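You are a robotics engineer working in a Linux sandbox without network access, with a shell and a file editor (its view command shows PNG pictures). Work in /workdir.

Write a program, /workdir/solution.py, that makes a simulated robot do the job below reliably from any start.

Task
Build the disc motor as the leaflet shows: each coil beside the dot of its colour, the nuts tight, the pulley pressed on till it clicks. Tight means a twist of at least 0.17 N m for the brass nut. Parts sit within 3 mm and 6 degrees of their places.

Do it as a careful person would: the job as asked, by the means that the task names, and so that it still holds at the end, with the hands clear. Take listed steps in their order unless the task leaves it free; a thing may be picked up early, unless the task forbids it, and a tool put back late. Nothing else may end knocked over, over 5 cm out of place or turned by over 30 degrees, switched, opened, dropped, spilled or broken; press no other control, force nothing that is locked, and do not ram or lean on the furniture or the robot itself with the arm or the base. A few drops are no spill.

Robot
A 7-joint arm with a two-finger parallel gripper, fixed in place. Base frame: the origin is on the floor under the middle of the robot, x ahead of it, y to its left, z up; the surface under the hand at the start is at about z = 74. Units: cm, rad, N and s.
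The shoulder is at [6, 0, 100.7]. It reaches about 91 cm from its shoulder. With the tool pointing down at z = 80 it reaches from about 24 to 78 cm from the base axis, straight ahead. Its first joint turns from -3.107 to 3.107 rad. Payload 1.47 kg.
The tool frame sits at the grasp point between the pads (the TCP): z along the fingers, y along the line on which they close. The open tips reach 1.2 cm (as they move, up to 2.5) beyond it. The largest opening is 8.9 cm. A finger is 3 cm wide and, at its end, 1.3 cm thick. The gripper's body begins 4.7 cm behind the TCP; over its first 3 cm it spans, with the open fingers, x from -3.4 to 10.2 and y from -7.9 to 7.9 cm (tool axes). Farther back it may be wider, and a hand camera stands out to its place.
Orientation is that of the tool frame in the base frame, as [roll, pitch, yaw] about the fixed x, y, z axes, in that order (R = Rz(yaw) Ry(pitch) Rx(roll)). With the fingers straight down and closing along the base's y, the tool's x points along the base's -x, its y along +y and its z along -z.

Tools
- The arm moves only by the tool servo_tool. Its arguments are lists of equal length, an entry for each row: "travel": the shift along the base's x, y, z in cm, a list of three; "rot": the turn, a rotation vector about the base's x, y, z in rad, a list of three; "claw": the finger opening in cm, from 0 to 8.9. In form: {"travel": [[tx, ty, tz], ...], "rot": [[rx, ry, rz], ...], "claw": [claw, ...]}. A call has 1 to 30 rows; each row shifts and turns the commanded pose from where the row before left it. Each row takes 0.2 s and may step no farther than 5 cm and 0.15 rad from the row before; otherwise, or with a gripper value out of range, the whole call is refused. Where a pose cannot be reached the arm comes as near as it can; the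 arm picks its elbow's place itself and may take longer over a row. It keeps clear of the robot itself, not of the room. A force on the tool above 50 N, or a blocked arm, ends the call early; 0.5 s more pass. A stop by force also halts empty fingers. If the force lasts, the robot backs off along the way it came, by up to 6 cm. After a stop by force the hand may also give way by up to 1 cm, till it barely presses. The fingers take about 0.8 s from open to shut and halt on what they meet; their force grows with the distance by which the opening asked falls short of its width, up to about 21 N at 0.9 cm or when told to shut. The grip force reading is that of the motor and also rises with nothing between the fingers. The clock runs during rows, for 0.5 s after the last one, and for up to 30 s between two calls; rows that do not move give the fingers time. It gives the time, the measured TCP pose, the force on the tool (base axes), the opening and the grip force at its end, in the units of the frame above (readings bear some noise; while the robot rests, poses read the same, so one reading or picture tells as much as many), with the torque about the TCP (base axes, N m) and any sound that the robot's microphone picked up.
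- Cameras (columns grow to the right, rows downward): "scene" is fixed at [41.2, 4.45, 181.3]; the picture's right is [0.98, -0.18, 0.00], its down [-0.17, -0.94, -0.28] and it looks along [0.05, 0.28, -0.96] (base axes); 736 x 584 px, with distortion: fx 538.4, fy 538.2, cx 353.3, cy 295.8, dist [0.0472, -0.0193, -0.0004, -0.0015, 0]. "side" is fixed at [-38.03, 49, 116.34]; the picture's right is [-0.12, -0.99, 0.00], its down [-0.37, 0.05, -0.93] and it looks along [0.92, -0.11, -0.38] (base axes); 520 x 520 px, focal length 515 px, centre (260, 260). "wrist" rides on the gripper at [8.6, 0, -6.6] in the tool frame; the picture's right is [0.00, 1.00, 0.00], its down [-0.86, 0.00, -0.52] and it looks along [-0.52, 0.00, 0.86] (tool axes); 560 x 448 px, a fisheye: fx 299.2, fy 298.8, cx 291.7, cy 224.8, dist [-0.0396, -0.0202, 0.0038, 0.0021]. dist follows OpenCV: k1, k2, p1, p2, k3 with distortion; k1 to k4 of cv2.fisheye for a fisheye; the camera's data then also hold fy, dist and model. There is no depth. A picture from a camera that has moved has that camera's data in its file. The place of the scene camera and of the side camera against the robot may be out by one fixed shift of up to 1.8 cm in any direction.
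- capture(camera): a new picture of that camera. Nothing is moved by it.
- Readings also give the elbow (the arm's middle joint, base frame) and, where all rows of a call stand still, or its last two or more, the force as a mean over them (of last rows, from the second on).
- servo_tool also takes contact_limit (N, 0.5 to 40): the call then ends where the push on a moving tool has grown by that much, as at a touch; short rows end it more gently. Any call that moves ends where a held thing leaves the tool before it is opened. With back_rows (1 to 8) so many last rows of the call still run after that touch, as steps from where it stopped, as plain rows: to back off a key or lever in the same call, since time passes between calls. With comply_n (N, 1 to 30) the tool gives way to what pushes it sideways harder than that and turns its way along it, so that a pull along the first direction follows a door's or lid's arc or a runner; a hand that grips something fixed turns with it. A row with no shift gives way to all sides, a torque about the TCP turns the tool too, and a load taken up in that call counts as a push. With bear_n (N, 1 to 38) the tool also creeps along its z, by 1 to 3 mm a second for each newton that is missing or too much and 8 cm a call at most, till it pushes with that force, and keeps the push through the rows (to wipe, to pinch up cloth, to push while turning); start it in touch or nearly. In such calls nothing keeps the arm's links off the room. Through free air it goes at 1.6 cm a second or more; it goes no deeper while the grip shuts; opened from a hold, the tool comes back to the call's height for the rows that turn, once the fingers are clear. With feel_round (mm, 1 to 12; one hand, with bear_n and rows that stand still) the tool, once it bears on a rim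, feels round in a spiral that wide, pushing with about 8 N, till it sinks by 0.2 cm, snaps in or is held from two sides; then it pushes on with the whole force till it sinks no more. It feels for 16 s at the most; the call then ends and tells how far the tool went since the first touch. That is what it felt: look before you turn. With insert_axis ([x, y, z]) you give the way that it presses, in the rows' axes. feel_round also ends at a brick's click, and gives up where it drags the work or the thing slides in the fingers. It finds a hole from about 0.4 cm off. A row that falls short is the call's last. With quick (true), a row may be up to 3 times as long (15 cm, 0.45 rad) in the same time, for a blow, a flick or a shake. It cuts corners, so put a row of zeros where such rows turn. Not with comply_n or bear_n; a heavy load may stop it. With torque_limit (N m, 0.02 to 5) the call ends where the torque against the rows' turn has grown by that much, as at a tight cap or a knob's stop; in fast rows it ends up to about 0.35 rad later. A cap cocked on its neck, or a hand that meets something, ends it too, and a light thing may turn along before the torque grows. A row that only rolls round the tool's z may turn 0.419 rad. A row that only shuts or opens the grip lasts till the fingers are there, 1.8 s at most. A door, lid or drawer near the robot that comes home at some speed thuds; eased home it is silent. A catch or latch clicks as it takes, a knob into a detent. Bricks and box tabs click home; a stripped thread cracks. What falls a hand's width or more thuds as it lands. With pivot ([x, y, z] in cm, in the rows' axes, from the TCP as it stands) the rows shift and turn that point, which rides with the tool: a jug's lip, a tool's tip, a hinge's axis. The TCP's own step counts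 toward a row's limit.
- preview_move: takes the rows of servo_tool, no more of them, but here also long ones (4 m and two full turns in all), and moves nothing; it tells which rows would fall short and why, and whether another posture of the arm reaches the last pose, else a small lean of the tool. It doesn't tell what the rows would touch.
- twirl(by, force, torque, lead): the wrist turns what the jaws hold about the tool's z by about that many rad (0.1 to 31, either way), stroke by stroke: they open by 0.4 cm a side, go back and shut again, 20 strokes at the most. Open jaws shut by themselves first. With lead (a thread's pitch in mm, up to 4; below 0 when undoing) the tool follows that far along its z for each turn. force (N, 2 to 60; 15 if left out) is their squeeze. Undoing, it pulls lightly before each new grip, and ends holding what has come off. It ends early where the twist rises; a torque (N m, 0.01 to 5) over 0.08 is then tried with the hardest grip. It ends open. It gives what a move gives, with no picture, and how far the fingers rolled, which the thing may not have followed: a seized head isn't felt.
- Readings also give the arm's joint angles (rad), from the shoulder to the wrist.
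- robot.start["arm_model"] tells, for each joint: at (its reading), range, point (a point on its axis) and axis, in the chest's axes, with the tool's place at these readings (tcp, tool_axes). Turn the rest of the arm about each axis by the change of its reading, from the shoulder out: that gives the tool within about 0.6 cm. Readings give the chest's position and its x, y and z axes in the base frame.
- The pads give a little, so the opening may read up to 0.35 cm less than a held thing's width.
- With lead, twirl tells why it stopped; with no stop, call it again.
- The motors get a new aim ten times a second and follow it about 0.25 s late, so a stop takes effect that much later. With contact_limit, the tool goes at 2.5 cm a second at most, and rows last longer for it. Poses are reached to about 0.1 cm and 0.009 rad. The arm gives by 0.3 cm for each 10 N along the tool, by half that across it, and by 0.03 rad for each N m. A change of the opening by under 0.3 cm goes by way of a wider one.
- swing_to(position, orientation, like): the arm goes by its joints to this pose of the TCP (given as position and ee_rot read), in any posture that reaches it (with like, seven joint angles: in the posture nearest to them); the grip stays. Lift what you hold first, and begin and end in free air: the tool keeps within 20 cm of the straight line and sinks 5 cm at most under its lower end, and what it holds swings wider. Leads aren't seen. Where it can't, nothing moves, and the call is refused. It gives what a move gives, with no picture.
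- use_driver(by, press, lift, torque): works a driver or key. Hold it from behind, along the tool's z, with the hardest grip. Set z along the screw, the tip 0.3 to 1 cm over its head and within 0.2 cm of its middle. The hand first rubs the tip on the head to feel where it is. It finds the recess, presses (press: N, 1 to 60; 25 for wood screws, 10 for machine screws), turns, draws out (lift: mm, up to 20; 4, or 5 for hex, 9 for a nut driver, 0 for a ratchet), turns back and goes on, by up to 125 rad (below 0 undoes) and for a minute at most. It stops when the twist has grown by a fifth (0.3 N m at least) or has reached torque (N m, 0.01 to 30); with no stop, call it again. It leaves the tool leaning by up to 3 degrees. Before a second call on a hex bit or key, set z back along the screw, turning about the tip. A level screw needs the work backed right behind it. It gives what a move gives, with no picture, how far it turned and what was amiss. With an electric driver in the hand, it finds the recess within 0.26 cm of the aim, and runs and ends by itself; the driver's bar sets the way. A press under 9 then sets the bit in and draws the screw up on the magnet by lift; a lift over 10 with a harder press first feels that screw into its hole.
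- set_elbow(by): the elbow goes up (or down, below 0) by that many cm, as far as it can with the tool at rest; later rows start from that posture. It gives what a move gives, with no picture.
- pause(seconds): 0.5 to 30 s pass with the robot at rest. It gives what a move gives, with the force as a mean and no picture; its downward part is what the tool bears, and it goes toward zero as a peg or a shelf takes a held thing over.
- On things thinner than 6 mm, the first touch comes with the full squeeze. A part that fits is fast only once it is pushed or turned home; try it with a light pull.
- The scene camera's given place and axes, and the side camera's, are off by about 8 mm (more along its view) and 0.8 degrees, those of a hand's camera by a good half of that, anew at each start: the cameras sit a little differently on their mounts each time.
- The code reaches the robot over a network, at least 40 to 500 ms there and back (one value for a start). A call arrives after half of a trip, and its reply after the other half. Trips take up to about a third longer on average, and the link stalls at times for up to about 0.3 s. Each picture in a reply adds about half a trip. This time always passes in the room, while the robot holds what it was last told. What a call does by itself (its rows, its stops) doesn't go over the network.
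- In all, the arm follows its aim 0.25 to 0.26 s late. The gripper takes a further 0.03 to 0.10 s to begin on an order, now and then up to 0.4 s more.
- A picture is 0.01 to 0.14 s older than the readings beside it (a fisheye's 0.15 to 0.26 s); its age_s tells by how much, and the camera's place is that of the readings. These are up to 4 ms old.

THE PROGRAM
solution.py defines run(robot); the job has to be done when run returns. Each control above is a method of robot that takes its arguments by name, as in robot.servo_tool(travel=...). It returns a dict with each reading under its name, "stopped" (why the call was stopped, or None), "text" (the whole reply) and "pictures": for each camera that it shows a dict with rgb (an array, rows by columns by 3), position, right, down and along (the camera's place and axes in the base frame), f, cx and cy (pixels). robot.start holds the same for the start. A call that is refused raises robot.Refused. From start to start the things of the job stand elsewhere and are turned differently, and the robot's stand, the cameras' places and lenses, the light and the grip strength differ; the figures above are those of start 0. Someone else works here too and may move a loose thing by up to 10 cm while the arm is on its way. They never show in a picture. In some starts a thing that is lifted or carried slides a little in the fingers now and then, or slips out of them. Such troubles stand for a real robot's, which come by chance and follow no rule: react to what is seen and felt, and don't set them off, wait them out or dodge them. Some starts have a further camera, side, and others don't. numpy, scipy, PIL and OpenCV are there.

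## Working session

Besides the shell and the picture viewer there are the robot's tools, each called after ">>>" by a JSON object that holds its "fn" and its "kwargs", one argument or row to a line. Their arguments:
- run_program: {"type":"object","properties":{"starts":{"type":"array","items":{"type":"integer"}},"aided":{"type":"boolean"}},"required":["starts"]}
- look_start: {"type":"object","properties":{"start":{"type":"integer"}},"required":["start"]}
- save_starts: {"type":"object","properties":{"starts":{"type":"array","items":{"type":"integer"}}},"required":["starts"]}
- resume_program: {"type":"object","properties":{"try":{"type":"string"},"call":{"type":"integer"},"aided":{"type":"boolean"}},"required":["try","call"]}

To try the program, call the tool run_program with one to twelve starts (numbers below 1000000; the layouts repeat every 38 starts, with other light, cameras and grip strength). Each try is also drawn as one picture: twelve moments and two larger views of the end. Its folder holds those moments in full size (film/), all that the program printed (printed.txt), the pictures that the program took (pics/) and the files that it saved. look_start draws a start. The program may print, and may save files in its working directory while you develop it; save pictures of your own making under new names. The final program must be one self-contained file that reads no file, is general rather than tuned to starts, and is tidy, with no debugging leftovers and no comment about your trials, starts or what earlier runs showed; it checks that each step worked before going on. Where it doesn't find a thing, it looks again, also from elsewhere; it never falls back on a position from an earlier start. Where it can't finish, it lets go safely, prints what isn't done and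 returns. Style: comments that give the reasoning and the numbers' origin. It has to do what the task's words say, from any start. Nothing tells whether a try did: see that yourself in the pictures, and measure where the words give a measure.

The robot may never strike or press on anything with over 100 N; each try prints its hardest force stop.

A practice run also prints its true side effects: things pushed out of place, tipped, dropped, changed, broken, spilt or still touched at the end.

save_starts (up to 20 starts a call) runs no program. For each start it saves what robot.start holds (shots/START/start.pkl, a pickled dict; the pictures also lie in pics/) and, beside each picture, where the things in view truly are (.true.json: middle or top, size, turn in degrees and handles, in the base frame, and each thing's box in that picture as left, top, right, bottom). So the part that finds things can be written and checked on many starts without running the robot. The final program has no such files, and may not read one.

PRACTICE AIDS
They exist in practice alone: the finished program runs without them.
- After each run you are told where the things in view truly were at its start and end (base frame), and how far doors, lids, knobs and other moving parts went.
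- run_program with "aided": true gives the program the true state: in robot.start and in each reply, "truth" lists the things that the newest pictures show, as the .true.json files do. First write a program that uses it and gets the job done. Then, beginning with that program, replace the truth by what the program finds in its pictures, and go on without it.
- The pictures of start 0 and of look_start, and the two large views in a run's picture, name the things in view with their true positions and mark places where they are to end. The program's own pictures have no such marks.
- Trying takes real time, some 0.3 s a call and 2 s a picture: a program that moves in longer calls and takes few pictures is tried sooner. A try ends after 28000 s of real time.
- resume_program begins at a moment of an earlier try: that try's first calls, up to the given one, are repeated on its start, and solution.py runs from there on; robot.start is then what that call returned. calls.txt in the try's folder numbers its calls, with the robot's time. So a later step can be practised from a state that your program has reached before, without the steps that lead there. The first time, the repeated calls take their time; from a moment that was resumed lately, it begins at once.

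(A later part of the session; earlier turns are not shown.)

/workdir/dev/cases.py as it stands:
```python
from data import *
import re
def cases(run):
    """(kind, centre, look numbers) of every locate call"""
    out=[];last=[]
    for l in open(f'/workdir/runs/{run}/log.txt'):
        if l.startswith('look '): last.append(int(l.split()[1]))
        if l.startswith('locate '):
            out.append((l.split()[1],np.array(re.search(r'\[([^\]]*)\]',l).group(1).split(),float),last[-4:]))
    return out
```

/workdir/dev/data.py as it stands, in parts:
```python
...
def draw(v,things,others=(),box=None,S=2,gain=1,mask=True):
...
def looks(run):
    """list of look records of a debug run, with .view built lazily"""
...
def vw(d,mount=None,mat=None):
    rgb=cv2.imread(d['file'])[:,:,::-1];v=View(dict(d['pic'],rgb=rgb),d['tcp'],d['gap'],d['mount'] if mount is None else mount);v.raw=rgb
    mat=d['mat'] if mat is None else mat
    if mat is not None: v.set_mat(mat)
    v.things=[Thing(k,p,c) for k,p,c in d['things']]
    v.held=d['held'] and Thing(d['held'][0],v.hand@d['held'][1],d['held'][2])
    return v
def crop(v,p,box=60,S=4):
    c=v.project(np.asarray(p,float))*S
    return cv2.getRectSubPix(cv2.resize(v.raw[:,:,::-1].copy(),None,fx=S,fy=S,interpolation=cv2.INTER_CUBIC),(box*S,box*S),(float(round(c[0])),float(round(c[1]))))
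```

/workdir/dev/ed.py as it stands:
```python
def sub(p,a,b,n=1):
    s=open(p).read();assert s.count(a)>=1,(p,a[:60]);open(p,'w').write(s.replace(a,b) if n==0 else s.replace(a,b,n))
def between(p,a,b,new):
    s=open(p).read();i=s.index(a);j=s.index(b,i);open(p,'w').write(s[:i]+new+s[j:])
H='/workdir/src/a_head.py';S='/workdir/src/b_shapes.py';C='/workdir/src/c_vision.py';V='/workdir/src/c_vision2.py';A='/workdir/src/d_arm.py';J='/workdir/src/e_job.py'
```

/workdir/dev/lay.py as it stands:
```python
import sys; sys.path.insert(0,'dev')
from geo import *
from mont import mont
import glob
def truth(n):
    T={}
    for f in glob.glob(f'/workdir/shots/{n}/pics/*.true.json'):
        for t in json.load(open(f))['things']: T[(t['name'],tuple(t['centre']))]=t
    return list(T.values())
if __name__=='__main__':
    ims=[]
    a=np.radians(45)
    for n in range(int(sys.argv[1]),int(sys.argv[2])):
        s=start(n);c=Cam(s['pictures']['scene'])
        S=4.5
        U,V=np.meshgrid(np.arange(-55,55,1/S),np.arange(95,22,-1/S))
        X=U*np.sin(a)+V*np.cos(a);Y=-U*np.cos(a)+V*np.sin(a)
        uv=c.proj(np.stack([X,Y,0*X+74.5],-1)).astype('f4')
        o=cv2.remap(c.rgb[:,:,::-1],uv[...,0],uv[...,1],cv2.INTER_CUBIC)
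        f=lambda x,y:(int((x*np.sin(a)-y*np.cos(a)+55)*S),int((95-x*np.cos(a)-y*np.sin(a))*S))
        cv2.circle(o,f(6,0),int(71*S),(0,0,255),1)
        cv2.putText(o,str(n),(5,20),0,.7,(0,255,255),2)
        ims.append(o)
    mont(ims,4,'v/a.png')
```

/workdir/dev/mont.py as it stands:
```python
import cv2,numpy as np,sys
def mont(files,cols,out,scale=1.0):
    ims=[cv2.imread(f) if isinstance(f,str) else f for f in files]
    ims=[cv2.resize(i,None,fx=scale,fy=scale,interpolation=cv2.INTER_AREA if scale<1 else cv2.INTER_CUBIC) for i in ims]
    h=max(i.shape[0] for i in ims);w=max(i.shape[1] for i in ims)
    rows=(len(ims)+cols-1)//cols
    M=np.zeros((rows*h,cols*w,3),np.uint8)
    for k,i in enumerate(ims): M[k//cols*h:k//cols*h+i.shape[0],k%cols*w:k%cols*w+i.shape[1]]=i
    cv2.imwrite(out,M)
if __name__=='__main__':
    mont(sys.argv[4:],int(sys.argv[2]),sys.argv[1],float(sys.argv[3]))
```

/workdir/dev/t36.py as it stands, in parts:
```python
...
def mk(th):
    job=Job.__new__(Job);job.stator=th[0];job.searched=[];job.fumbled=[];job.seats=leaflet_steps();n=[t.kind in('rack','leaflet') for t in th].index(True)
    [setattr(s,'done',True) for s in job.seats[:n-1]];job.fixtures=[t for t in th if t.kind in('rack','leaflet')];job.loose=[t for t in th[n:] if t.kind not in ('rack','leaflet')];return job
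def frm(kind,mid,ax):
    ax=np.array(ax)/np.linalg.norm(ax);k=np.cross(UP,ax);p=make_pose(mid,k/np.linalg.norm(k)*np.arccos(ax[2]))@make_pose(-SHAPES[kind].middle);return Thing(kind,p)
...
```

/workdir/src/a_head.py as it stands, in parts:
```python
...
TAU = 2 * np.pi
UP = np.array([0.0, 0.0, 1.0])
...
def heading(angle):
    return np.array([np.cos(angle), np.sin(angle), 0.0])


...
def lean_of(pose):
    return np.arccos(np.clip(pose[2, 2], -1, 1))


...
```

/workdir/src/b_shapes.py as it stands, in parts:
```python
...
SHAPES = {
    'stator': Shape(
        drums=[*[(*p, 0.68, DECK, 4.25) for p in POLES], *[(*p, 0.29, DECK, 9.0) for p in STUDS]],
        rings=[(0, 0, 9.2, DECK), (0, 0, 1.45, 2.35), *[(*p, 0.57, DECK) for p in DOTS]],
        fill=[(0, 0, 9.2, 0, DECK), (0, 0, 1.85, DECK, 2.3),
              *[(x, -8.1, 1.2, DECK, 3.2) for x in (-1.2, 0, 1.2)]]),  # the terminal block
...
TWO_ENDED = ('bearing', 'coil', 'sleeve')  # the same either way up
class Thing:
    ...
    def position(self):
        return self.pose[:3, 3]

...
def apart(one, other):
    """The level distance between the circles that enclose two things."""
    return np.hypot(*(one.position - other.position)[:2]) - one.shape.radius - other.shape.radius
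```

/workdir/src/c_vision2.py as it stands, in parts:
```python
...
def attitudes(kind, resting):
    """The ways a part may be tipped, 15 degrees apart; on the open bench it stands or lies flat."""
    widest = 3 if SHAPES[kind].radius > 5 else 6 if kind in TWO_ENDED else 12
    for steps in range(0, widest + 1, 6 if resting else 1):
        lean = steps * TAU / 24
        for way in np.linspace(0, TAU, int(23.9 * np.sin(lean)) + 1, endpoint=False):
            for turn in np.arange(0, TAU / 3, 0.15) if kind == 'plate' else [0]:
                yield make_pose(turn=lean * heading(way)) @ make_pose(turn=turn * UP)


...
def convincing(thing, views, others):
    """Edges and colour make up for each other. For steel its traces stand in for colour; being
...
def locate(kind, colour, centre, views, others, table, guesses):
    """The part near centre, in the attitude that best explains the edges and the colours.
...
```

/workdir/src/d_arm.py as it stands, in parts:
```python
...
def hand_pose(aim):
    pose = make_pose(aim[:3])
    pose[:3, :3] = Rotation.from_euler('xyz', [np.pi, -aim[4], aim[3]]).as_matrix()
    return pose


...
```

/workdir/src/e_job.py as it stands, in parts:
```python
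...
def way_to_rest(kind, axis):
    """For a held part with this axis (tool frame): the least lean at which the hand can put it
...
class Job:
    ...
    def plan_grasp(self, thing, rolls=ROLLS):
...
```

```bash
cd /workdir/dev; cat > t38.py <<'E'
from data import *
ims=[]
D=looks('024_start147');ims+=[crop(vw(D[n]),[78.2,-14,75],200,2) for n in (180,181,182,183)]
D=looks('024_start101');ims+=[crop(vw(D[n]),[72.8,19.1,75],100,4) for n in (126,127,128,129)]+[crop(vw(D[n]),[68.6,15,75],100,4) for n in (177,178,179,180)]
mont(ims,4,'/workdir/v/a.png')
E
python3 t38.py; grep -n "locate nut\|EXAMINED nut\|TROUBLE\|PICK nut\|SET DOWN\|hover nut\|^plan nut" ../runs/024_start101/log.txt | cut -c1-230; cat t36.py | head -40; cat ../src/d_arm.py
```

```text
97:TROUBLE the bearing is not where it was at 103.4
195:SET DOWN bearing [53.13 43.3  74.  ] (0, 0.19930071174927955)
453:TROUBLE the shaft slipped out of the fingers at 441.8
711:SET DOWN plate [31.84 35.61 74.  ] (0, 0.7981004975969981)
801:plan nut [3.66, 5.0, array([76.68,  5.03, 77.39,  0.07,  0.  ]), 2.5, 3.9]
802:PICK nut None [76.68  5.03 74.  ]
809:hover nut 0.6 0.56 [-0.03 -0.03  0.  ]
818:TROUBLE the nut slipped out of the fingers at 864.6
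885:locate nut [72.78 19.08 74.8 ] rest [(0.29, 43, 0.85, 159), (0.2, 3, 0.79, 96), (0.29, 31, 0.82, 6), (0.15, -19, 0.83, 97)] [72.71 19.06 75.36] [ 0.3  -0.17 -0.94]
886:EXAMINED nut 0.29  [72.71 19.06 75.36] lean 159.75
889:plan nut [8.32, 0.73, array([73.35, 18.7 , 76.73, -0.51,  0.  ]), 2.5, 3.9]
890:PICK nut None [72.41 19.23 76.29]
897:hover nut 0.13 0.11 [ 0.36 -0.01  0.  ]
898:TROUBLE the nut is not where it was at 962.9
965:locate nut [72.78 19.08 74.8 ] rest [(0.32, 41, 0.84, 10), (0.21, 5, 0.77, 94), (0.16, -14, 0.83, 98), (0.31, 40, 0.84, 10)] [72.88 19.16 74.85] [-0.02 -0.19  0.98]
966:EXAMINED nut 0.32  [72.88 19.16 74.85] lean 10.87
969:plan nut [6.41, 0.73, array([72.94, 19.68, 76.88,  1.45,  0.  ]), 2.5, 3.9]
970:PICK nut None [72.9  19.35 73.87]
977:hover nut 0.27 0.19 [0.11 0.7  0.  ]
984:SET DOWN nut [68.41 14.16 74.  ] (0, 0.1020329765409076)
995:plan nut [3.66, 3.62, array([68.43, 14.12, 77.39,  0.22,  0.  ]), 2.5, 3.9]
996:PICK nut None [68.43 14.12 74.  ]
1003:hover nut 0.34 0.08 [ 0.51 -0.6   0.  ]
1004:TROUBLE the nut is not where it was at 1082.5
1071:locate nut [68.38 13.48 74.4 ] rest [(0.3, 47, 0.84, 162), (0.18, -6, 0.84, 99), (0.16, -13, 0.82, 94), (0.3, 47, 0.84, 162)] [68.1  13.33 75.39] [ 0.24  0.2  -0.95]
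1072:EXAMINED nut 0.3  [68.1  13.33 75.39] lean 162.02
1075:plan nut [8.29, 0.73, array([68.65, 13.8 , 76.74,  0.7 ,  0.  ]), 2.5, 3.9]
1076:PICK nut None [67.86 13.14 76.34]
1083:hover nut 0.15 0.08 [0.62 0.24 0.  ]
1084:TROUBLE the nut is not where it was at 1177.2
1151:locate nut [68.38 13.48 74.4 ] rest [(0.31, 39, 0.85, 16), (0.17, -12, 0.81, 94), (0.13, -29, 0.83, 94), (0.18, -5, 0.81, 93)] [68.15 13.28 74.72] [0.22 0.18 0.96]
1152:EXAMINED nut 0.31  [68.15 13.28 74.72] lean 16.5
1155:plan nut [6.48, 0.73, array([68.36, 13.45, 76.86,  0.67, -0.2 ]), 2.5, 3.9]
1156:PICK nut None [67.93 13.1  73.76]
1163:hover nut 0.25 0.21 [0.46 0.26 0.  ]
1170:SET DOWN nut [68.41 14.16 74.  ] (0, 0.08675386863308843)
1181:plan nut [3.66, 3.67, array([68.5 , 14.17, 77.39,  0.22,  0.  ]), 2.5, 3.9]
1182:PICK nut None [68.5  14.17 74.  ]
1189:hover nut 0.3 0.05 [0.4  0.95 0.  ]
1190:TROUBLE the nut is not where it was at 1298.0
1257:locate nut [68.78 15.08 74.4 ] rest [(0.3, 47, 0.84, 156), (0.27, 23, 0.8, 2), (0.23, 17, 0.77, 91), (0.28, 41, 0.85, 162)] [68.61 14.97 75.22] [ 0.22  0.33 -0.92]
1258:EXAMINED nut 0.29  [68.61 14.97 75.22] lean 156.3
1261:plan nut [8.4, 0.73, array([69.03, 15.6 , 76.61,  0.99,  0.  ]), 2.5, 3.9]
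1262:PICK nut None [68.39 14.63 76.13]
1269:hover nut 0.15 0.13 [0.34 0.48 0.  ]
1270:TROUBLE the nut is not where it was at 1393.8
1337:locate nut [68.78 15.08 74.4 ] rest [(0.3, 49, 0.84, 164), (0.28, 27, 0.81, 4), (0.3, 50, 0.84, 166), (0.13, -29, 0.81, 93)] [68.62 15.05 75.41] [ 0.26  0.05 -0.97]
1338:EXAMINED nut 0.3  [68.62 15.05 75.41] lean 164.91
1341:plan nut [8.26, 0.73, array([69.52, 15.2 , 76.61,  0.17,  0.  ]), 2.5, 3.9]
1342:PICK nut None [68.37 15.   76.37]
1349:hover nut 0.21 0.19 [0.45 0.22 0.  ]
1350:TROUBLE the nut is not where it was at 1492.6
1417:locate nut [68.78 15.08 74.4 ] rest [(0.29, 45, 0.83, 165), (0.19, -4, 0.8, 93), (0.22, 10, 0.76, 90), (0.29, 32, 0.83, 6)] [68.59 15.08 75.41] [ 0.25  0.07 -0.97]
1418:EXAMINED nut 0.29  [68.59 15.07 75.41] lean 165.24
1421:plan nut [8.26, 0.73, array([69.46, 15.31, 76.61,  0.27,  0.  ]), 2.5, 3.9]
1422:PICK nut None [68.35 15.01 76.37]
1429:hover nut 0.22 0.17 [0.63 0.18 0.  ]
1436:SET DOWN nut [61.06 10.2  74.  ] (1.5707963267948966, 1.0596841094388605)
1476:locate nut [61.29 10.42 75.2 ] rest [(0.69, 152, 0.69, 0), (0.17, -11, 0.62, 89), (0.15, -19, 0.64, 89), (0.19, -3, 0.6, 92)] [61.34 10.27 75.  ] [-0.02  0.    1.  ]
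1477:EXAMINED nut 0.7  [61.33 10.27 74.99] lean 0.0
1479:plan nut [3.66, 2.88, array([61.33, 10.27, 77.39,  0.18,  0.  ]), 2.5, 3.9]
1480:PICK nut None [61.33 10.27 74.  ]
1487:hover nut 0.62 0.47 [-0.08  0.    0.  ]
1539:plan nut [1.96, 5.0, array([77.59, -5.73, 77.42, -0.08,  0.2 ]), 2.5, 3.9]
1540:PICK nut None [77.67 -5.73 74.  ]
1547:hover nut 0.62 0.56 [-0.04  0.01  0.  ]
1553:SET DOWN nut [69.98  1.48 74.  ] (0, 0.1945503139390854)
1564:plan nut [3.66, 5.0, array([70.05,  1.53, 77.39,  0.02,  0.  ]), 2.5, 3.9]
1565:PICK nut None [70.05  1.53 74.  ]
1572:hover nut 0.62 0.61 [-0.01 -0.01  0.  ]
1628:plan nut [1.66, 5.0, array([86.11, -7.06, 77.58, -0.09,  0.5 ]), 2.5, 3.9]
1629:PICK nut None [86.38 -7.09 74.  ]
1637:hover nut 0.66 0.63 [0.01 0.03 0.  ]
1643:SET DOWN nut [69.98  1.48 74.  ] (0, 0.502178659236614)
1655:plan nut [3.66, 5.0, array([70.  ,  1.47, 77.39,  0.02,  0.  ]), 2.5, 3.9]
1656:PICK nut None [70.    1.47 74.  ]
1663:hover nut 0.63 0.59 [-0.    0.05  0.  ]
1730:SET DOWN pulley [37.11 55.93 74.  ] (0, 0.49867287916872804)
from data import *
def mk(th):
    job=Job.__new__(Job);job.stator=th[0];job.searched=[];job.fumbled=[];job.seats=leaflet_steps();n=[t.kind in('rack','leaflet') for t in th].index(True)
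    [setattr(s,'done',True) for s in job.seats[:n-1]];job.fixtures=[t for t in th if t.kind in('rack','leaflet')];job.loose=[t for t in th[n:] if t.kind not in ('rack','leaflet')];return job
def frm(kind,mid,ax):
    ax=np.array(ax)/np.linalg.norm(ax);k=np.cross(UP,ax);p=make_pose(mid,k/np.linalg.norm(k)*np.arccos(ax[2]))@make_pose(-SHAPES[kind].middle);return Thing(kind,p)
if __name__=='__main__':
  for run,n,t in (('023_start2',92,frm('shaft',[45,23.3,78.3],np.array([45,23.3,78.3])-[47.92,25.3,80.31])),('023_start36',-3,frm('shaft',[53.95,59.44,74.85],[.95,-.3,-.07]))):
    job=mk(vw(looks(run)[n]).things);job.loose=[x for x in job.loose if x.kind!='shaft']+[t];t0=time.time();p=job.plan_grasp(t);print(time.time()-t0,p and (np.round(yaw_of(p.squaring),2),way_to_rest('shaft',(p.squaring@t.pose)[:3,2]@hand_pose(p.aim)[:3,:3])))
  import data;data.log=lambda *a:None
  job.loose=[];job.fixtures=[]
  for kind in ('shaft','sleeve','nut','coil','bearing'):
    for r in (74,78,82,85,88):
      row=[]
      for a in np.radians(np.arange(0,181,22.5)):
        t=frm(kind,[6+r,0,job.table+SHAPES[kind].radius],heading(a));p=job.plan_grasp(t);row.append('  --   ' if p is None else '%.1f/%.1f'%(abs(yaw_of(p.squaring)),p.room))
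      print(kind,r,*row,flush=True)

# ---------------------------------------------------------------- the arm

# An aim is the array [x, y, z, yaw, tilt]. yaw is the side of the hand on which the camera
# stands; a tilt above 0 swings the fingers up toward that side. The fingers always close level.

# Link lengths, from the robot's arm_model.
SHOULDER = np.array([6.0, 0.0, 100.7])
UPPER_ARM, FOREARM, WRIST_OFFSET, HAND_LENGTH = 29.77, 35.12, 7.6, 24.68
STRETCH = UPPER_ARM + FOREARM - 0.9  # kept in hand, as a straight elbow steers badly
ROLL_LIMIT = 2.85                    # the last joint ends at 3.1 rad
OPEN = 8.9
BENCH_HEIGHT = 74.0                  # as given; the calibration measures it

# Palm, camera, flange and wrist (offset to any side) as x, y and z spans in the tool frame.
BODY = [((-3.8, 3.8), (-6.6, 6.6), (-16, -5.2)), ((3, 10.3), (-2.6, 2.6), (-13, -4.7)),
        ((-7, 7), (-6, 6), (-30, -12)), ((-12, 12), (-12, 12), (-30, -20.5))]
# The tilts at which camera and wrist just clear the bench. They are a right angle apart, so a
# lying part gripped at one of them stands at the other.
STEEPEST = (-0.55, 1.02)


class Trouble(Exception):
    """A step didn't work out; the bench has to be looked over before the next try."""


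def bearing_of(point):
    return np.arctan2(point[1] - SHOULDER[1], point[0] - SHOULDER[0])


def range_of(point):
    return np.hypot(point[0] - SHOULDER[0], point[1] - SHOULDER[1])


def polar_aim(bearing, distance, z, yaw, tilt):
    return np.array([*(SHOULDER + distance * heading(bearing))[:2], z, yaw, tilt])


def hand_pose(aim):
    pose = make_pose(aim[:3])
    pose[:3, :3] = Rotation.from_euler('xyz', [np.pi, -aim[4], aim[3]]).as_matrix()
    return pose


def raised(aim, by):
    return aim + [0, 0, by, 0, 0]


def overhead(aim):
    """Above everything on the bench, the leaflet included, and not too close to the shoulder."""
    distance = max(range_of(aim), 30 + 22 * np.sin(aim[4]))
    return within_reach(polar_aim(bearing_of(aim), distance, max(aim[2], 103), *aim[3:]))


def squared(aim):
    """The aim, turned into the plane of the arm."""
    return np.array([*aim[:3], bearing_of(aim), aim[4]])


def folded(aim):
    """Whether the wrist is bent past straight, as steep tilts need."""
    return aim[4] > 0.55 and upright_posture(aim)[5] < -0.15


def wrist_distance(aim):
    """From the shoulder to the wrist joint, with the wrist's offset turned toward the shoulder."""
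    axis = hand_pose(aim)[:3, 2]
    flange = aim[:3] - HAND_LENGTH * axis - SHOULDER
    along = flange @ axis
    return np.hypot(along, np.linalg.norm(flange - along * axis) - WRIST_OFFSET)


def reachable(aim, slack=0.0):
    """Not too far, too near or by the robot's body; a steep tilt only roughly in the arm's plane."""
    sideways = abs(aim[3] - bearing_of(aim)) > (0.6 if aim[4] > 0.55 else 1.3 if aim[4] < -0.3 else np.pi)
    return (17 < wrist_distance(aim) < STRETCH + slack and abs(bearing_of(aim)) < 2.15
            and upright_posture(aim)[5] > -1.5 and not sideways)


def within_reach(aim):
    """The aim, drawn in toward the shoulder as far as needed."""
    while wrist_distance(aim) > STRETCH + 0.3 and range_of(aim) > 30:
        aim = polar_aim(bearing_of(aim), range_of(aim) - 0.3, *aim[2:])
    return aim


def upright_posture(aim):
    """Joint angles with the elbow straight above the line to the hand, which leaves the last
    joint its whole range. The two constants are the bends built into upper arm and forearm."""
    bearing, axis = bearing_of(aim), hand_pose(aim)[:3, 2]
    pitch = np.arctan2(axis @ heading(bearing), -axis[2])
    out = range_of(aim) - HAND_LENGTH * np.sin(pitch) - WRIST_OFFSET * np.cos(pitch)
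    up = aim[2] - SHOULDER[2] + HAND_LENGTH * np.cos(pitch) - WRIST_OFFSET * np.sin(pitch)
    span = np.clip(np.hypot(out, up), 10, STRETCH)
    elbow = np.arccos((span ** 2 - UPPER_ARM ** 2 - FOREARM ** 2) / (2 * UPPER_ARM * FOREARM))
    upper = np.arctan2(out, up) - np.arccos((UPPER_ARM ** 2 + span ** 2 - FOREARM ** 2) / (2 * UPPER_ARM * span))
    second, fourth = upper - 0.1773, elbow + 0.1773 + 0.2226
    return [bearing, second, 0.0, fourth, 0.0, np.pi - pitch - second - fourth, bearing - aim[3]]


def path(start, end, step):
    """Aims from start to end, on an arc round the shoulder, no more than step or 0.14 rad apart."""
    a, b = ([bearing_of(aim), range_of(aim), *aim[2:]] for aim in (start, end))
    length = np.linalg.norm([(b[0] - a[0]) * max(a[1], b[1]), b[1] - a[1], b[2] - a[2]])
    count = int(max(length / step, np.hypot(b[3] - a[3], b[4] - a[4]) / 0.14)) + 1
    return [polar_aim(*values) for values in np.linspace(a, b, count + 1)[1:]]


def clearance(aim, boxes, points):
    """The least distance from the points to boxes that ride on the hand; below 0 in overlap."""
    hand = hand_pose(aim)
    local = ((points - hand[:3, 3]) @ hand[:3, :3]).astype(np.float32)
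    local = local[(np.abs(local[:, :2]) < 15).all(1) & (local[:, 2] < 12)]
    boxes = np.array(boxes, np.float32)
    out = np.maximum(boxes[:, None, :, 0] - local, local - boxes[:, None, :, 1])
    return (np.linalg.norm(np.maximum(out, 0), axis=2) + np.minimum(out.max(2), 0)).min(initial=5)


def lowest(aim, boxes):
    """The height of the boxes' lowest corner."""
    return aim[2] + (np.array(boxes) * hand_pose(aim)[2, :3, None]).min(2).sum(1).min()


class Arm:
    """Keeps the commanded aim, as servo_tool takes only steps from the last one."""

    def __init__(self, robot):
        self.robot = robot
        self.claw = OPEN
        self.mount, self.mat = MOUNT, None
        self.aim = None
        self.sounds = ''
        self.note(robot.start)

    def note(self, reply):
        self.reply, self.gap = reply, reply['finger_gap']
        self.sounds += str(reply.get('heard') or '')
        self.hand = make_pose(reply['position'])
        self.hand[:3, :3] = Rotation.from_euler('xyz', reply['ee_rot']).as_matrix()
        if self.aim is not None: log('   ', reply['clock'], self.hand[:3, 3], 'e', self.hand[:3, 3] - self.aim[:3], (Rotation.from_matrix(self.hand[:3, :3] @ hand_pose(self.aim)[:3, :3].T).as_rotvec() * 100).round(1), 'F', np.array(reply['force']), 'g', self.gap, 'f', reply['finger_force'], 'q', np.array(reply['joint angles'])[[2, 4, 5, 6]], (reply['stopped'] or '')[:110], reply.get('heard', ''))  #DBG
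        return reply

    def catch_up(self, rough_yaw=None):
        """After a call that ended early or steered itself, the aim is where the hand now is.
        A rough yaw, or else the last joint, tells which whole turn the hand is in."""
        position = self.hand[:3, 3]
        if rough_yaw is None:
            rough_yaw = bearing_of(position) - self.reply['joint angles'][6]
        self.aim = np.array([*position, rough_yaw + wrap(yaw_of(self.hand) - rough_yaw),
                             np.arctan2(self.hand[2, 0], -self.hand[2, 2])])

    @property
    def contorted(self):
        """At steep tilts the servo may turn the wrist over; undoing that takes a wide sweep."""
        return abs(self.reply['joint angles'][4]) > 1.3

    @property
    def stray(self):
        """How far the hand may stray while a swing puts the posture right. The joints' geometry
        gives 1.3 cm for 0.6 rad of the upper arm's twist and 3.2 cm for 0.8 rad."""
        angles = self.reply['joint angles']
        return 5 * max(abs(angles[2]), abs(angles[4]) / 2) ** 2

    def swing(self, aim):
        """Go to the aim by the joints. This also sets the posture and wipes out summed errors."""
        orientation = Rotation.from_matrix(hand_pose(aim)[:3, :3]).as_euler('xyz')
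        reply = self.robot.swing_to(position=aim[:3].tolist(), orientation=orientation.tolist(),
                                    like=[float(angle) for angle in upright_posture(aim)])
        self.aim = aim
        if self.note(reply)['stopped']:
            self.catch_up()
            raise Trouble(reply['stopped'])

    def swing_over(self, goal):
        """Rise, and swing in the arm's plane to high above the goal. A swing that changes the
        tilt by much would sag, and be refused."""
        self.move(overhead(self.aim))
        start, end = ([bearing_of(aim), range_of(aim), aim[4]] for aim in (self.aim, goal))
        for bearing, distance, tilt in np.linspace(start, end, int(abs(end[2] - start[2]) / 0.55) + 2)[1:]:
            aim = overhead(polar_aim(bearing, distance, 0, bearing, tilt))
            if not self.try_swing(aim):
                self.move(aim)

    def try_swing(self, aim):
        try:
            self.swing(aim)
        except self.robot.Refused:
            log('REFUSED', aim)  #DBG
            return False
        return True

    def rows(self, aims, **options):
        """Run through the aims, one row each; tells why that ended early, if it did."""
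        for first in range(0, len(aims), 30):
            part = [self.aim, *aims[first:first + 30]]
            poses = [hand_pose(aim) for aim in part]
            pairs = list(zip(poses, poses[1:]))
            reply = self.robot.servo_tool(
                travel=[(b[:3, 3] - a[:3, 3]).tolist() for a, b in pairs],
                rot=[Rotation.from_matrix(b[:3, :3] @ a[:3, :3].T).as_rotvec().tolist() for a, b in pairs],
                claw=[self.claw] * len(pairs), **options)
            self.aim = part[-1]
            stopped = self.note(reply)['stopped'] or ('out of reach' in reply['text'] and 'out of reach')
            if stopped:
                if stopped == 'out of reach': log('SHORT', [l for l in reply['text'].split('\n') if 'out of' in l])  #DBG
                self.catch_up(part[np.argmin([np.abs(pose - self.hand).sum() for pose in poses])][3])
                return stopped
        return None

    def move(self, *aims, step=3.0, **options):
        starts = (self.aim, *aims)
        return self.rows([aim for a, b in zip(starts, aims) for aim in path(a, b, step)], **options)

    def roll_to(self, yaw, sink=0.0, **options):
        """Sink, then turn upright about the tool's own axis; such rows may turn by 0.419 rad."""
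        first = np.array([*self.aim[:2], self.aim[2] - sink, self.aim[3], 0])
        return self.rows(list(np.linspace(first, [*first[:3], yaw, 0], int(abs(yaw - first[3]) / 0.417) + 2)), **options)

    def grip(self, opening):
        self.claw = opening
        self.rows([self.aim])

    def look(self):
        """A picture lags the readings by up to 0.26 s, so the arm has to come to rest first."""
        self.note(self.robot.pause(seconds=0.5))
        picture = self.robot.capture(camera='wrist')['pictures']['wrist']
        view = View(picture, self.hand[:3, 3], self.gap, self.mount)
        if self.mat is not None:
            view.set_mat(self.mat)
        self.looks = getattr(self, 'looks', 0) + 1; log('look', self.looks)  #DBG
        job = self.job; pickle.dump(dict(pic={k: v for k, v in picture.items() if k != 'rgb'}, tcp=self.hand[:3, 3], gap=self.gap, mount=self.mount, mat=self.mat, things=[(t.kind, t.pose, t.colour) for t in (job.things() if job.stator else [])], held=job.held and (job.held.kind, job.grasp, job.held.colour)), DUMP); DUMP.flush()  #DBG
        return view

    def look_from(self, aims):
        """A view from each of the aims that the arm can get to."""
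        return [self.look() for aim in aims if self.try_swing(aim)]
```

View /workdir/v/a.png

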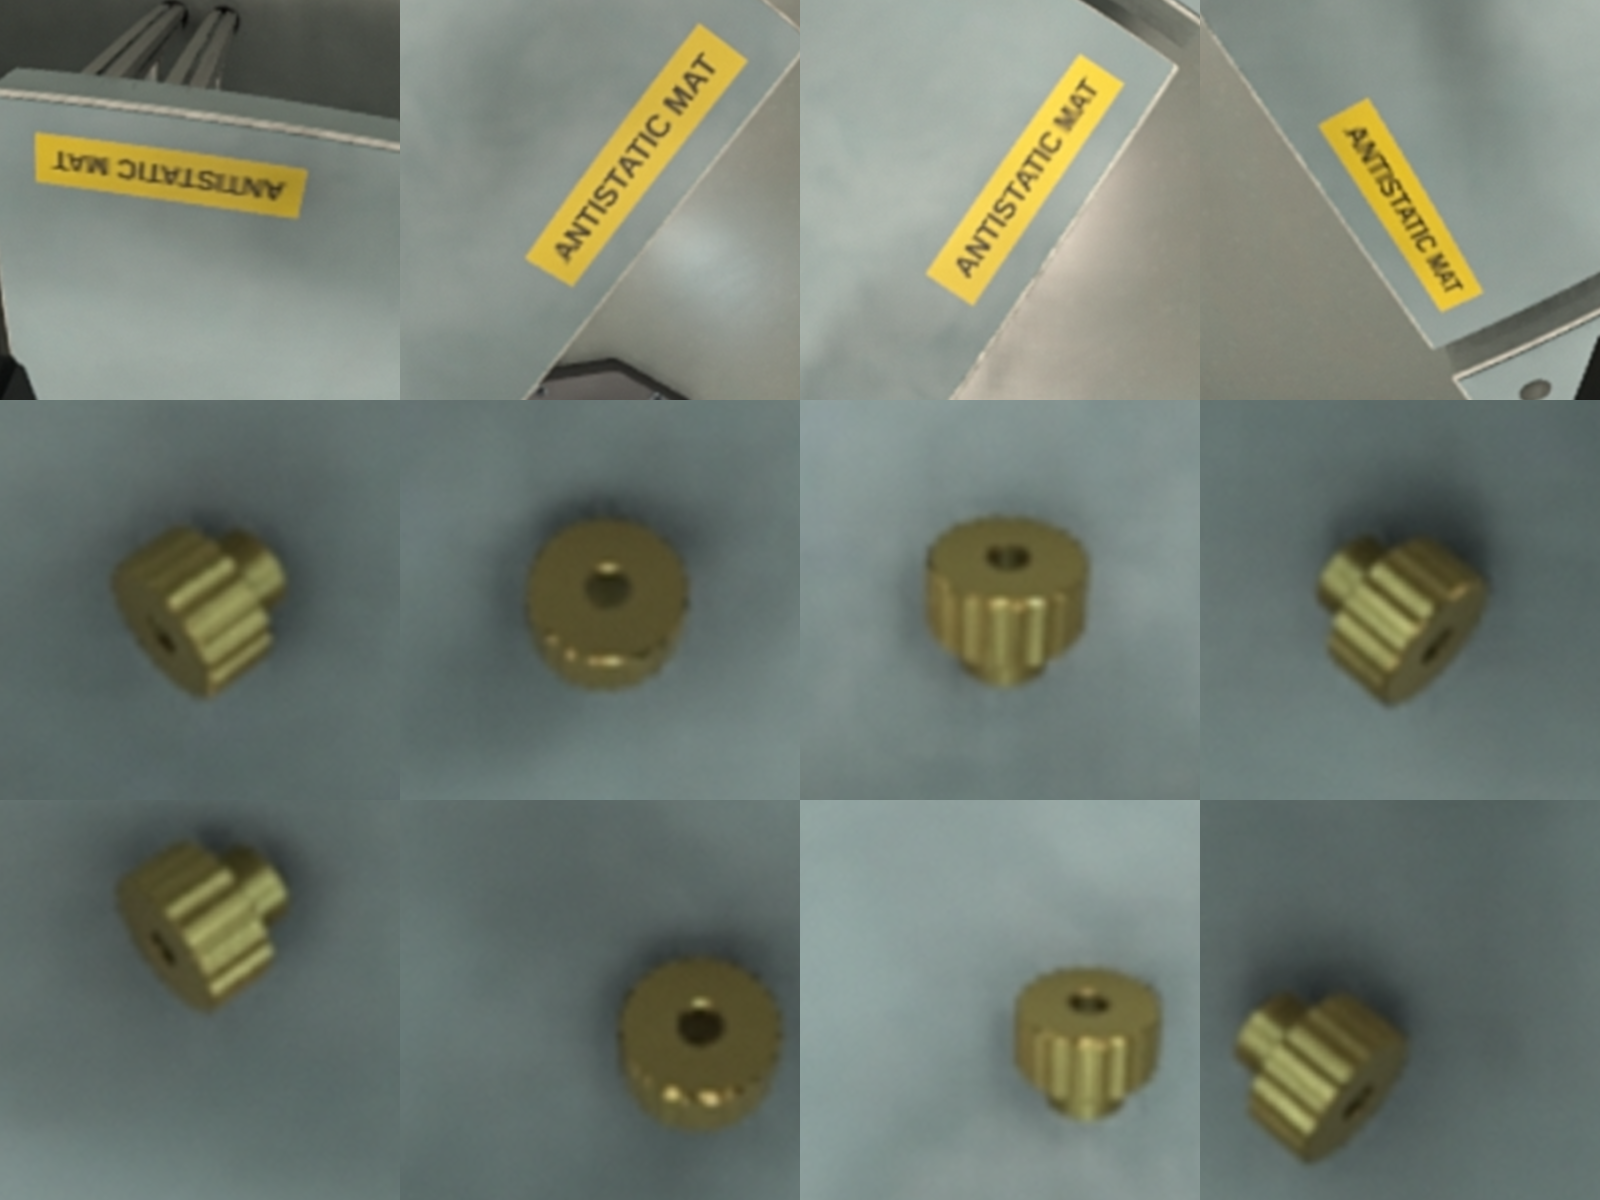

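```bash
cd /workdir/dev; python3 - <<'E'
from ed import *
sub(V,'''    """The ways a part may be tipped, 15 degrees apart; on the open bench it stands or lies flat."""
    widest = 3 if SHAPES[kind].radius > 5 else 6 if kind in TWO_ENDED else 12
    for steps in range(0, widest + 1, 6 if resting else 1):
        lean = steps * TAU / 24
''','''    """The ways a part may be tipped, 15 degrees apart. On the open bench it stands or lies flat;
    a nut also rests on the rims of its neck and its head, tipped by 60 degrees."""
    widest = 45 if SHAPES[kind].radius > 5 else 90 if kind in TWO_ENDED else 180
    stable = (0, 60, 90, 180) if kind == 'nut' else (0, 90, 180)
    for lean in np.radians([lean for lean in range(0, widest + 1, 15) if lean in stable or not resting]):
''')
E
cat > t39.py <<'E'
from cases import *
from t36 import mk,frm
import data
ims=[]
for run in ('024_start147','024_start101'):
  L=looks(run)
  for kind,c,ls in cases(run):
    if kind!='nut' or c[2]>76 or c[0]<65 or c[0]>75 or c[1]>25: continue
    V=[vw(L[n]) for n in ls];th=V[0].things;t0=time.time();t=locate(kind,None,c,V,th,th[0].position[2],[])
    job=mk(th);job.loose.append(t);p=job.plan_grasp(t)
    print(run,ls,round(time.time()-t0),round(t.score,2),t.middle,np.degrees(lean_of(t.pose)).round(),convincing(t,V,th),p and (np.round(p.aim,2),round(p.room,2),way_to_rest('nut',t.pose[:3,2]@hand_pose(p.aim)[:3,:3])),flush=True)
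    if len(ims)<4 or (run[-1]=='1' and len(ims)<8): ims+=[draw(v,[t],th,box=100,S=4,mask=False) for v in V]
mont(ims,4,'/workdir/v/a.png')
E
python3 t39.py 2>&1 | grep -v "^locate\|^plan\|^convinc" | cut -c1-250
```

```text
024_start147 [141, 142, 143, 144] 5 0.52 [69.709 13.547 75.166] 55.0 True (array([71.01, 12.92, 76.86, -0.45, -0.2 ]), 0.73, (0, 0.6))
024_start147 [145, 146, 147, 148] 5 0.52 [69.703 13.546 75.18 ] 55.0 True (array([71.01, 12.94, 76.86, -0.44, -0.2 ]), 0.73, (0, 0.6))
024_start147 [192, 193, 194, 195] 5 0.52 [69.722 13.549 75.155] 55.0 True (array([70.85, 13.02, 76.86, -0.44, -0.2 ]), 0.74, (0, 0.6))
024_start147 [208, 209, 210, 211] 6 0.53 [69.705 13.544 75.165] 56.0 True (array([71.02, 12.93, 76.86, -0.44, -0.2 ]), 0.73, (0, 0.6))
024_start147 [228, 229, 230, 231] 6 0.52 [69.719 13.544 75.178] 56.0 True (array([71.03, 12.94, 76.86, -0.43, -0.2 ]), 0.73, (0, 0.6))
024_start147 [248, 249, 250, 251] 7 0.5 [69.708 13.554 75.163] 55.0 True (array([71.01, 12.94, 76.86, -0.44, -0.2 ]), 0.73, (0, 0.6))
024_start147 [443, 444, 445, 446] 6 0.53 [69.713 13.547 75.163] 55.0 True (array([71.02, 12.93, 76.86, -0.44, -0.2 ]), 0.73, (0, 0.6))
024_start101 [126, 127, 128, 129] 7 0.51 [72.661 18.984 75.182] 55.0 True (array([73.57, 19.21, 76.9 ,  0.25,  0.  ]), 0.73, (0, 0.718572187945373))
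024_start101 [142, 143, 144, 145] 6 0.51 [72.64  18.973 75.206] 56.0 True (array([73.74, 19.24, 76.75,  0.24,  0.  ]), 0.74, (0, 0.719005166230601))
024_start101 [161, 162, 163, 164] 6 0.49 [68.047 13.345 75.172] 56.0 True (array([69.48, 13.58, 76.86,  0.16, -0.2 ]), 0.74, (0, 0.6))
024_start101 [177, 178, 179, 180] 7 0.5 [68.051 13.345 75.149] 56.0 True (array([69.49, 13.58, 76.86,  0.16, -0.2 ]), 0.73, (0, 0.6))
024_start101 [196, 197, 198, 199] 7 0.49 [68.56  15.    75.148] 56.0 True (array([69.9 , 15.56, 76.86,  0.4 , -0.2 ]), 0.73, (0, 0.6))
024_start101 [212, 213, 214, 215] 8 0.49 [68.562 14.994 75.122] 56.0 True (array([69.91, 15.56, 76.86,  0.4 , -0.2 ]), 0.73, (0, 0.6))
024_start101 [228, 229, 230, 231] 9 0.49 [68.552 14.991 75.154] 56.0 True (array([69.7 , 15.48, 76.86,  0.4 , -0.2 ]), 0.73, (0, 0.6))
```

View /workdir/v/a.png

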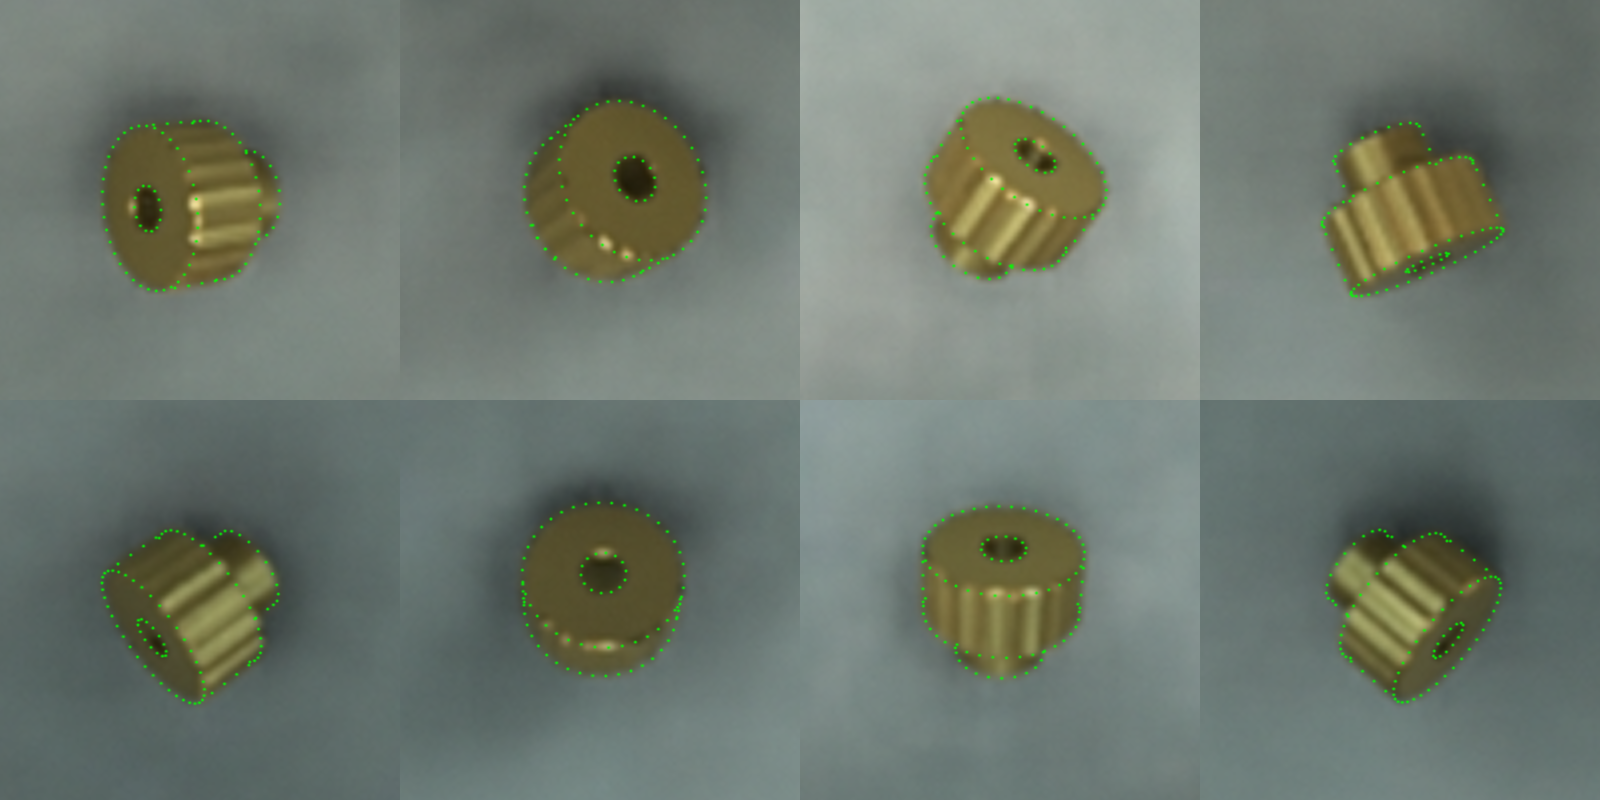

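```bash
cd /workdir/dev; cat > t40.py <<'E'
from t36 import *
import data
job=mk(vw(looks('024_start147')[141]).things);job.loose=[];job.fixtures=[];job.stator.pose[:3,3]+=[0,200,0]
for r in (35,50,65,72,78,84):
  row=[]
  for a in np.radians(np.arange(0,181,22.5)):
    t=frm('nut',[6+r,0,job.table+1.17],np.sin(.97)*heading(a)+np.cos(.97)*UP);p=job.plan_grasp(t)
    if p is None: row.append('   --   ');continue
    w=way_to_rest('nut',(p.squaring@t.pose)[:3,2]@hand_pose(p.aim)[:3,:3]);H=hand_pose([0,0,0,0,w[1]])[:3,:3]
    ax=H@((p.squaring@t.pose)[:3,2]@hand_pose(p.aim)[:3,:3])
    row.append('%4.1f>%4.1f L%2d'%(p.aim[4],w[1],np.degrees(np.arccos(ax[2]))))
  print(r,*row,sep=' | ',flush=True)
E
python3 t40.py | grep -v "^plan"; cat mktest.py; cat ../src/f_test.py; cat build.sh; ls
```

```text
35 | -0.2> 0.6 L 9 | -0.2> 0.6 L 9 | -0.2> 0.6 L 9 | -0.2> 0.6 L 9 |  0.2>-0.6 L 9 |  0.2>-0.6 L 9 |  0.2>-0.6 L 9 |  0.2>-0.6 L 9 |  0.2>-0.6 L 9
50 | -0.2> 0.6 L 9 | -0.2> 0.6 L 9 | -0.2> 0.6 L 9 | -0.2> 0.6 L 9 |  0.2>-0.6 L 9 |  0.2>-0.6 L 9 |  0.2>-0.6 L 9 |  0.2>-0.6 L 9 |  0.2>-0.6 L 9
65 | -0.2> 0.6 L 9 | -0.2> 0.6 L 9 | -0.2> 0.6 L 9 | -0.2> 0.6 L 9 |  0.2>-0.6 L 9 |  0.2>-0.6 L 9 |  0.2>-0.6 L 9 |  0.2>-0.6 L 9 |  0.2>-0.6 L 9
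72 |  0.2> 1.0 L14 |  0.2> 1.0 L14 |  0.2> 1.0 L14 |  0.2> 1.0 L14 |  0.2>-0.6 L 9 |  0.2>-0.6 L 9 |  0.2>-0.6 L 9 |  0.2>-0.6 L 9 |  0.2>-0.6 L 9
78 |  0.5>-0.1 L90 |  0.5>-0.1 L90 |  0.5>-0.1 L90 |  0.5>-0.1 L90 |    --    |  0.5>-0.5 L 0 |  0.5>-0.5 L 0 |  0.2>-0.6 L 9 |  0.2>-0.6 L 9
84 |  0.7> 0.0 L89 |  0.7> 0.0 L89 |  0.8> 0.2 L90 |    --    |    --    |    --    |  0.8>-0.1 L 0 |  0.7>-0.3 L 0 |  0.7>-0.3 L 0
"""dev/mktest.py "{start: {step: [shares]}}" writes src/f_test.py with the drops to inject at these starts"""
import sys,pickle
plan=eval(sys.argv[1]) if len(sys.argv)>1 else {}
keys={tuple(pickle.load(open(f'/workdir/shots/{s}/start.pkl','rb'))['pictures']['scene']['position']):d for s,d in plan.items()}
keys={tuple(round(float(x),1) for x in k):d for k,d in keys.items()}
open('/workdir/src/f_test.py','w').write(f"""def test_setup(job):  #DBG
    for key, drops in {keys!r}.items():  #DBG
        if np.abs(np.array(job.arm.robot.start['pictures']['scene']['position']) - key).max() < 0.11: DROPS.update(drops)  #DBG
    log('DROPS', DROPS)  #DBG
""")
def test_setup(job):  #DBG
    for key, drops in {(41.6, -1.2, 181.2): {7: [0.75], 'last': 8}, (51.4, -7.3, 175.4): {'last': 8}}.items():  #DBG
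        if np.abs(np.array(job.arm.robot.start['pictures']['scene']['position']) - key).max() < 0.11: DROPS.update(drops)  #DBG
    log('DROPS', DROPS)  #DBG
# dev/build.sh [final]: joins src/*.py into solution.py; "final" strips the #DBG lines
cd /workdir; if [ "$1" = final ]; then cat src/*.py | grep -v '#DBG' > solution.py; else cat src/*.py > solution.py; fi; python3 -c "import solution"
ba.py
base.py
build.sh
cal9.pkl
cases.py
data.py
dims.py
ed.py
f_nut.py
f_right.py
fin.py
fitc.py
geo.py
keep.sh
lay.py
leaf.py
lg.sh
lg2.sh
mktest.py
mont.py
prof.py
refine.py
sh.sh
shaftcases.py
shaftposes.pkl
show.py
t.py
t10.py
t11.py
t12.py
t13.py
t14.py
t15.py
t16.py
t17.py
t18.py
t19.py
t2.py
t20.py
t21.py
t22.py
t23.py
t24.py
t25.py
t26.py
t27.py
t28.py
t29.py
t3.py
t30.py
t31.py
t32.py
t33.py
t34.py
t35.py
t36.py
t37.py
t38.py
t39.py
t4.py
t40.py
t5.py
t6.py
t7.py
t8.py
t9.py
x0.npy
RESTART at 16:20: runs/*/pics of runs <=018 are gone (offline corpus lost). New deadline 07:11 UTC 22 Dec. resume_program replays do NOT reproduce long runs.
017: 6/10. fails: bearing in seat not found (15), lying/leaning shaft rejected (17, 27), coil wedged by poles (26). 24: twirl 0.24 not reached (weak grip?), far sleeve missed by find.
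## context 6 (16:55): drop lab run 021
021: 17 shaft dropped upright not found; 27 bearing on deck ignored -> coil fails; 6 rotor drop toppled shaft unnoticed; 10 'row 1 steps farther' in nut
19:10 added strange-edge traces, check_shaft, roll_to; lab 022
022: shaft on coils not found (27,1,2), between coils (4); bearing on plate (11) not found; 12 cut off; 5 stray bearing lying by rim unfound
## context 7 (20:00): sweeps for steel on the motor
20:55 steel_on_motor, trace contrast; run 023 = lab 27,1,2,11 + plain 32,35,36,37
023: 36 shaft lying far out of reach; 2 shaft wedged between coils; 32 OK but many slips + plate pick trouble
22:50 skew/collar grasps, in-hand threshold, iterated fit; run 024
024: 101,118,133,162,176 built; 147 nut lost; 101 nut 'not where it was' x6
```

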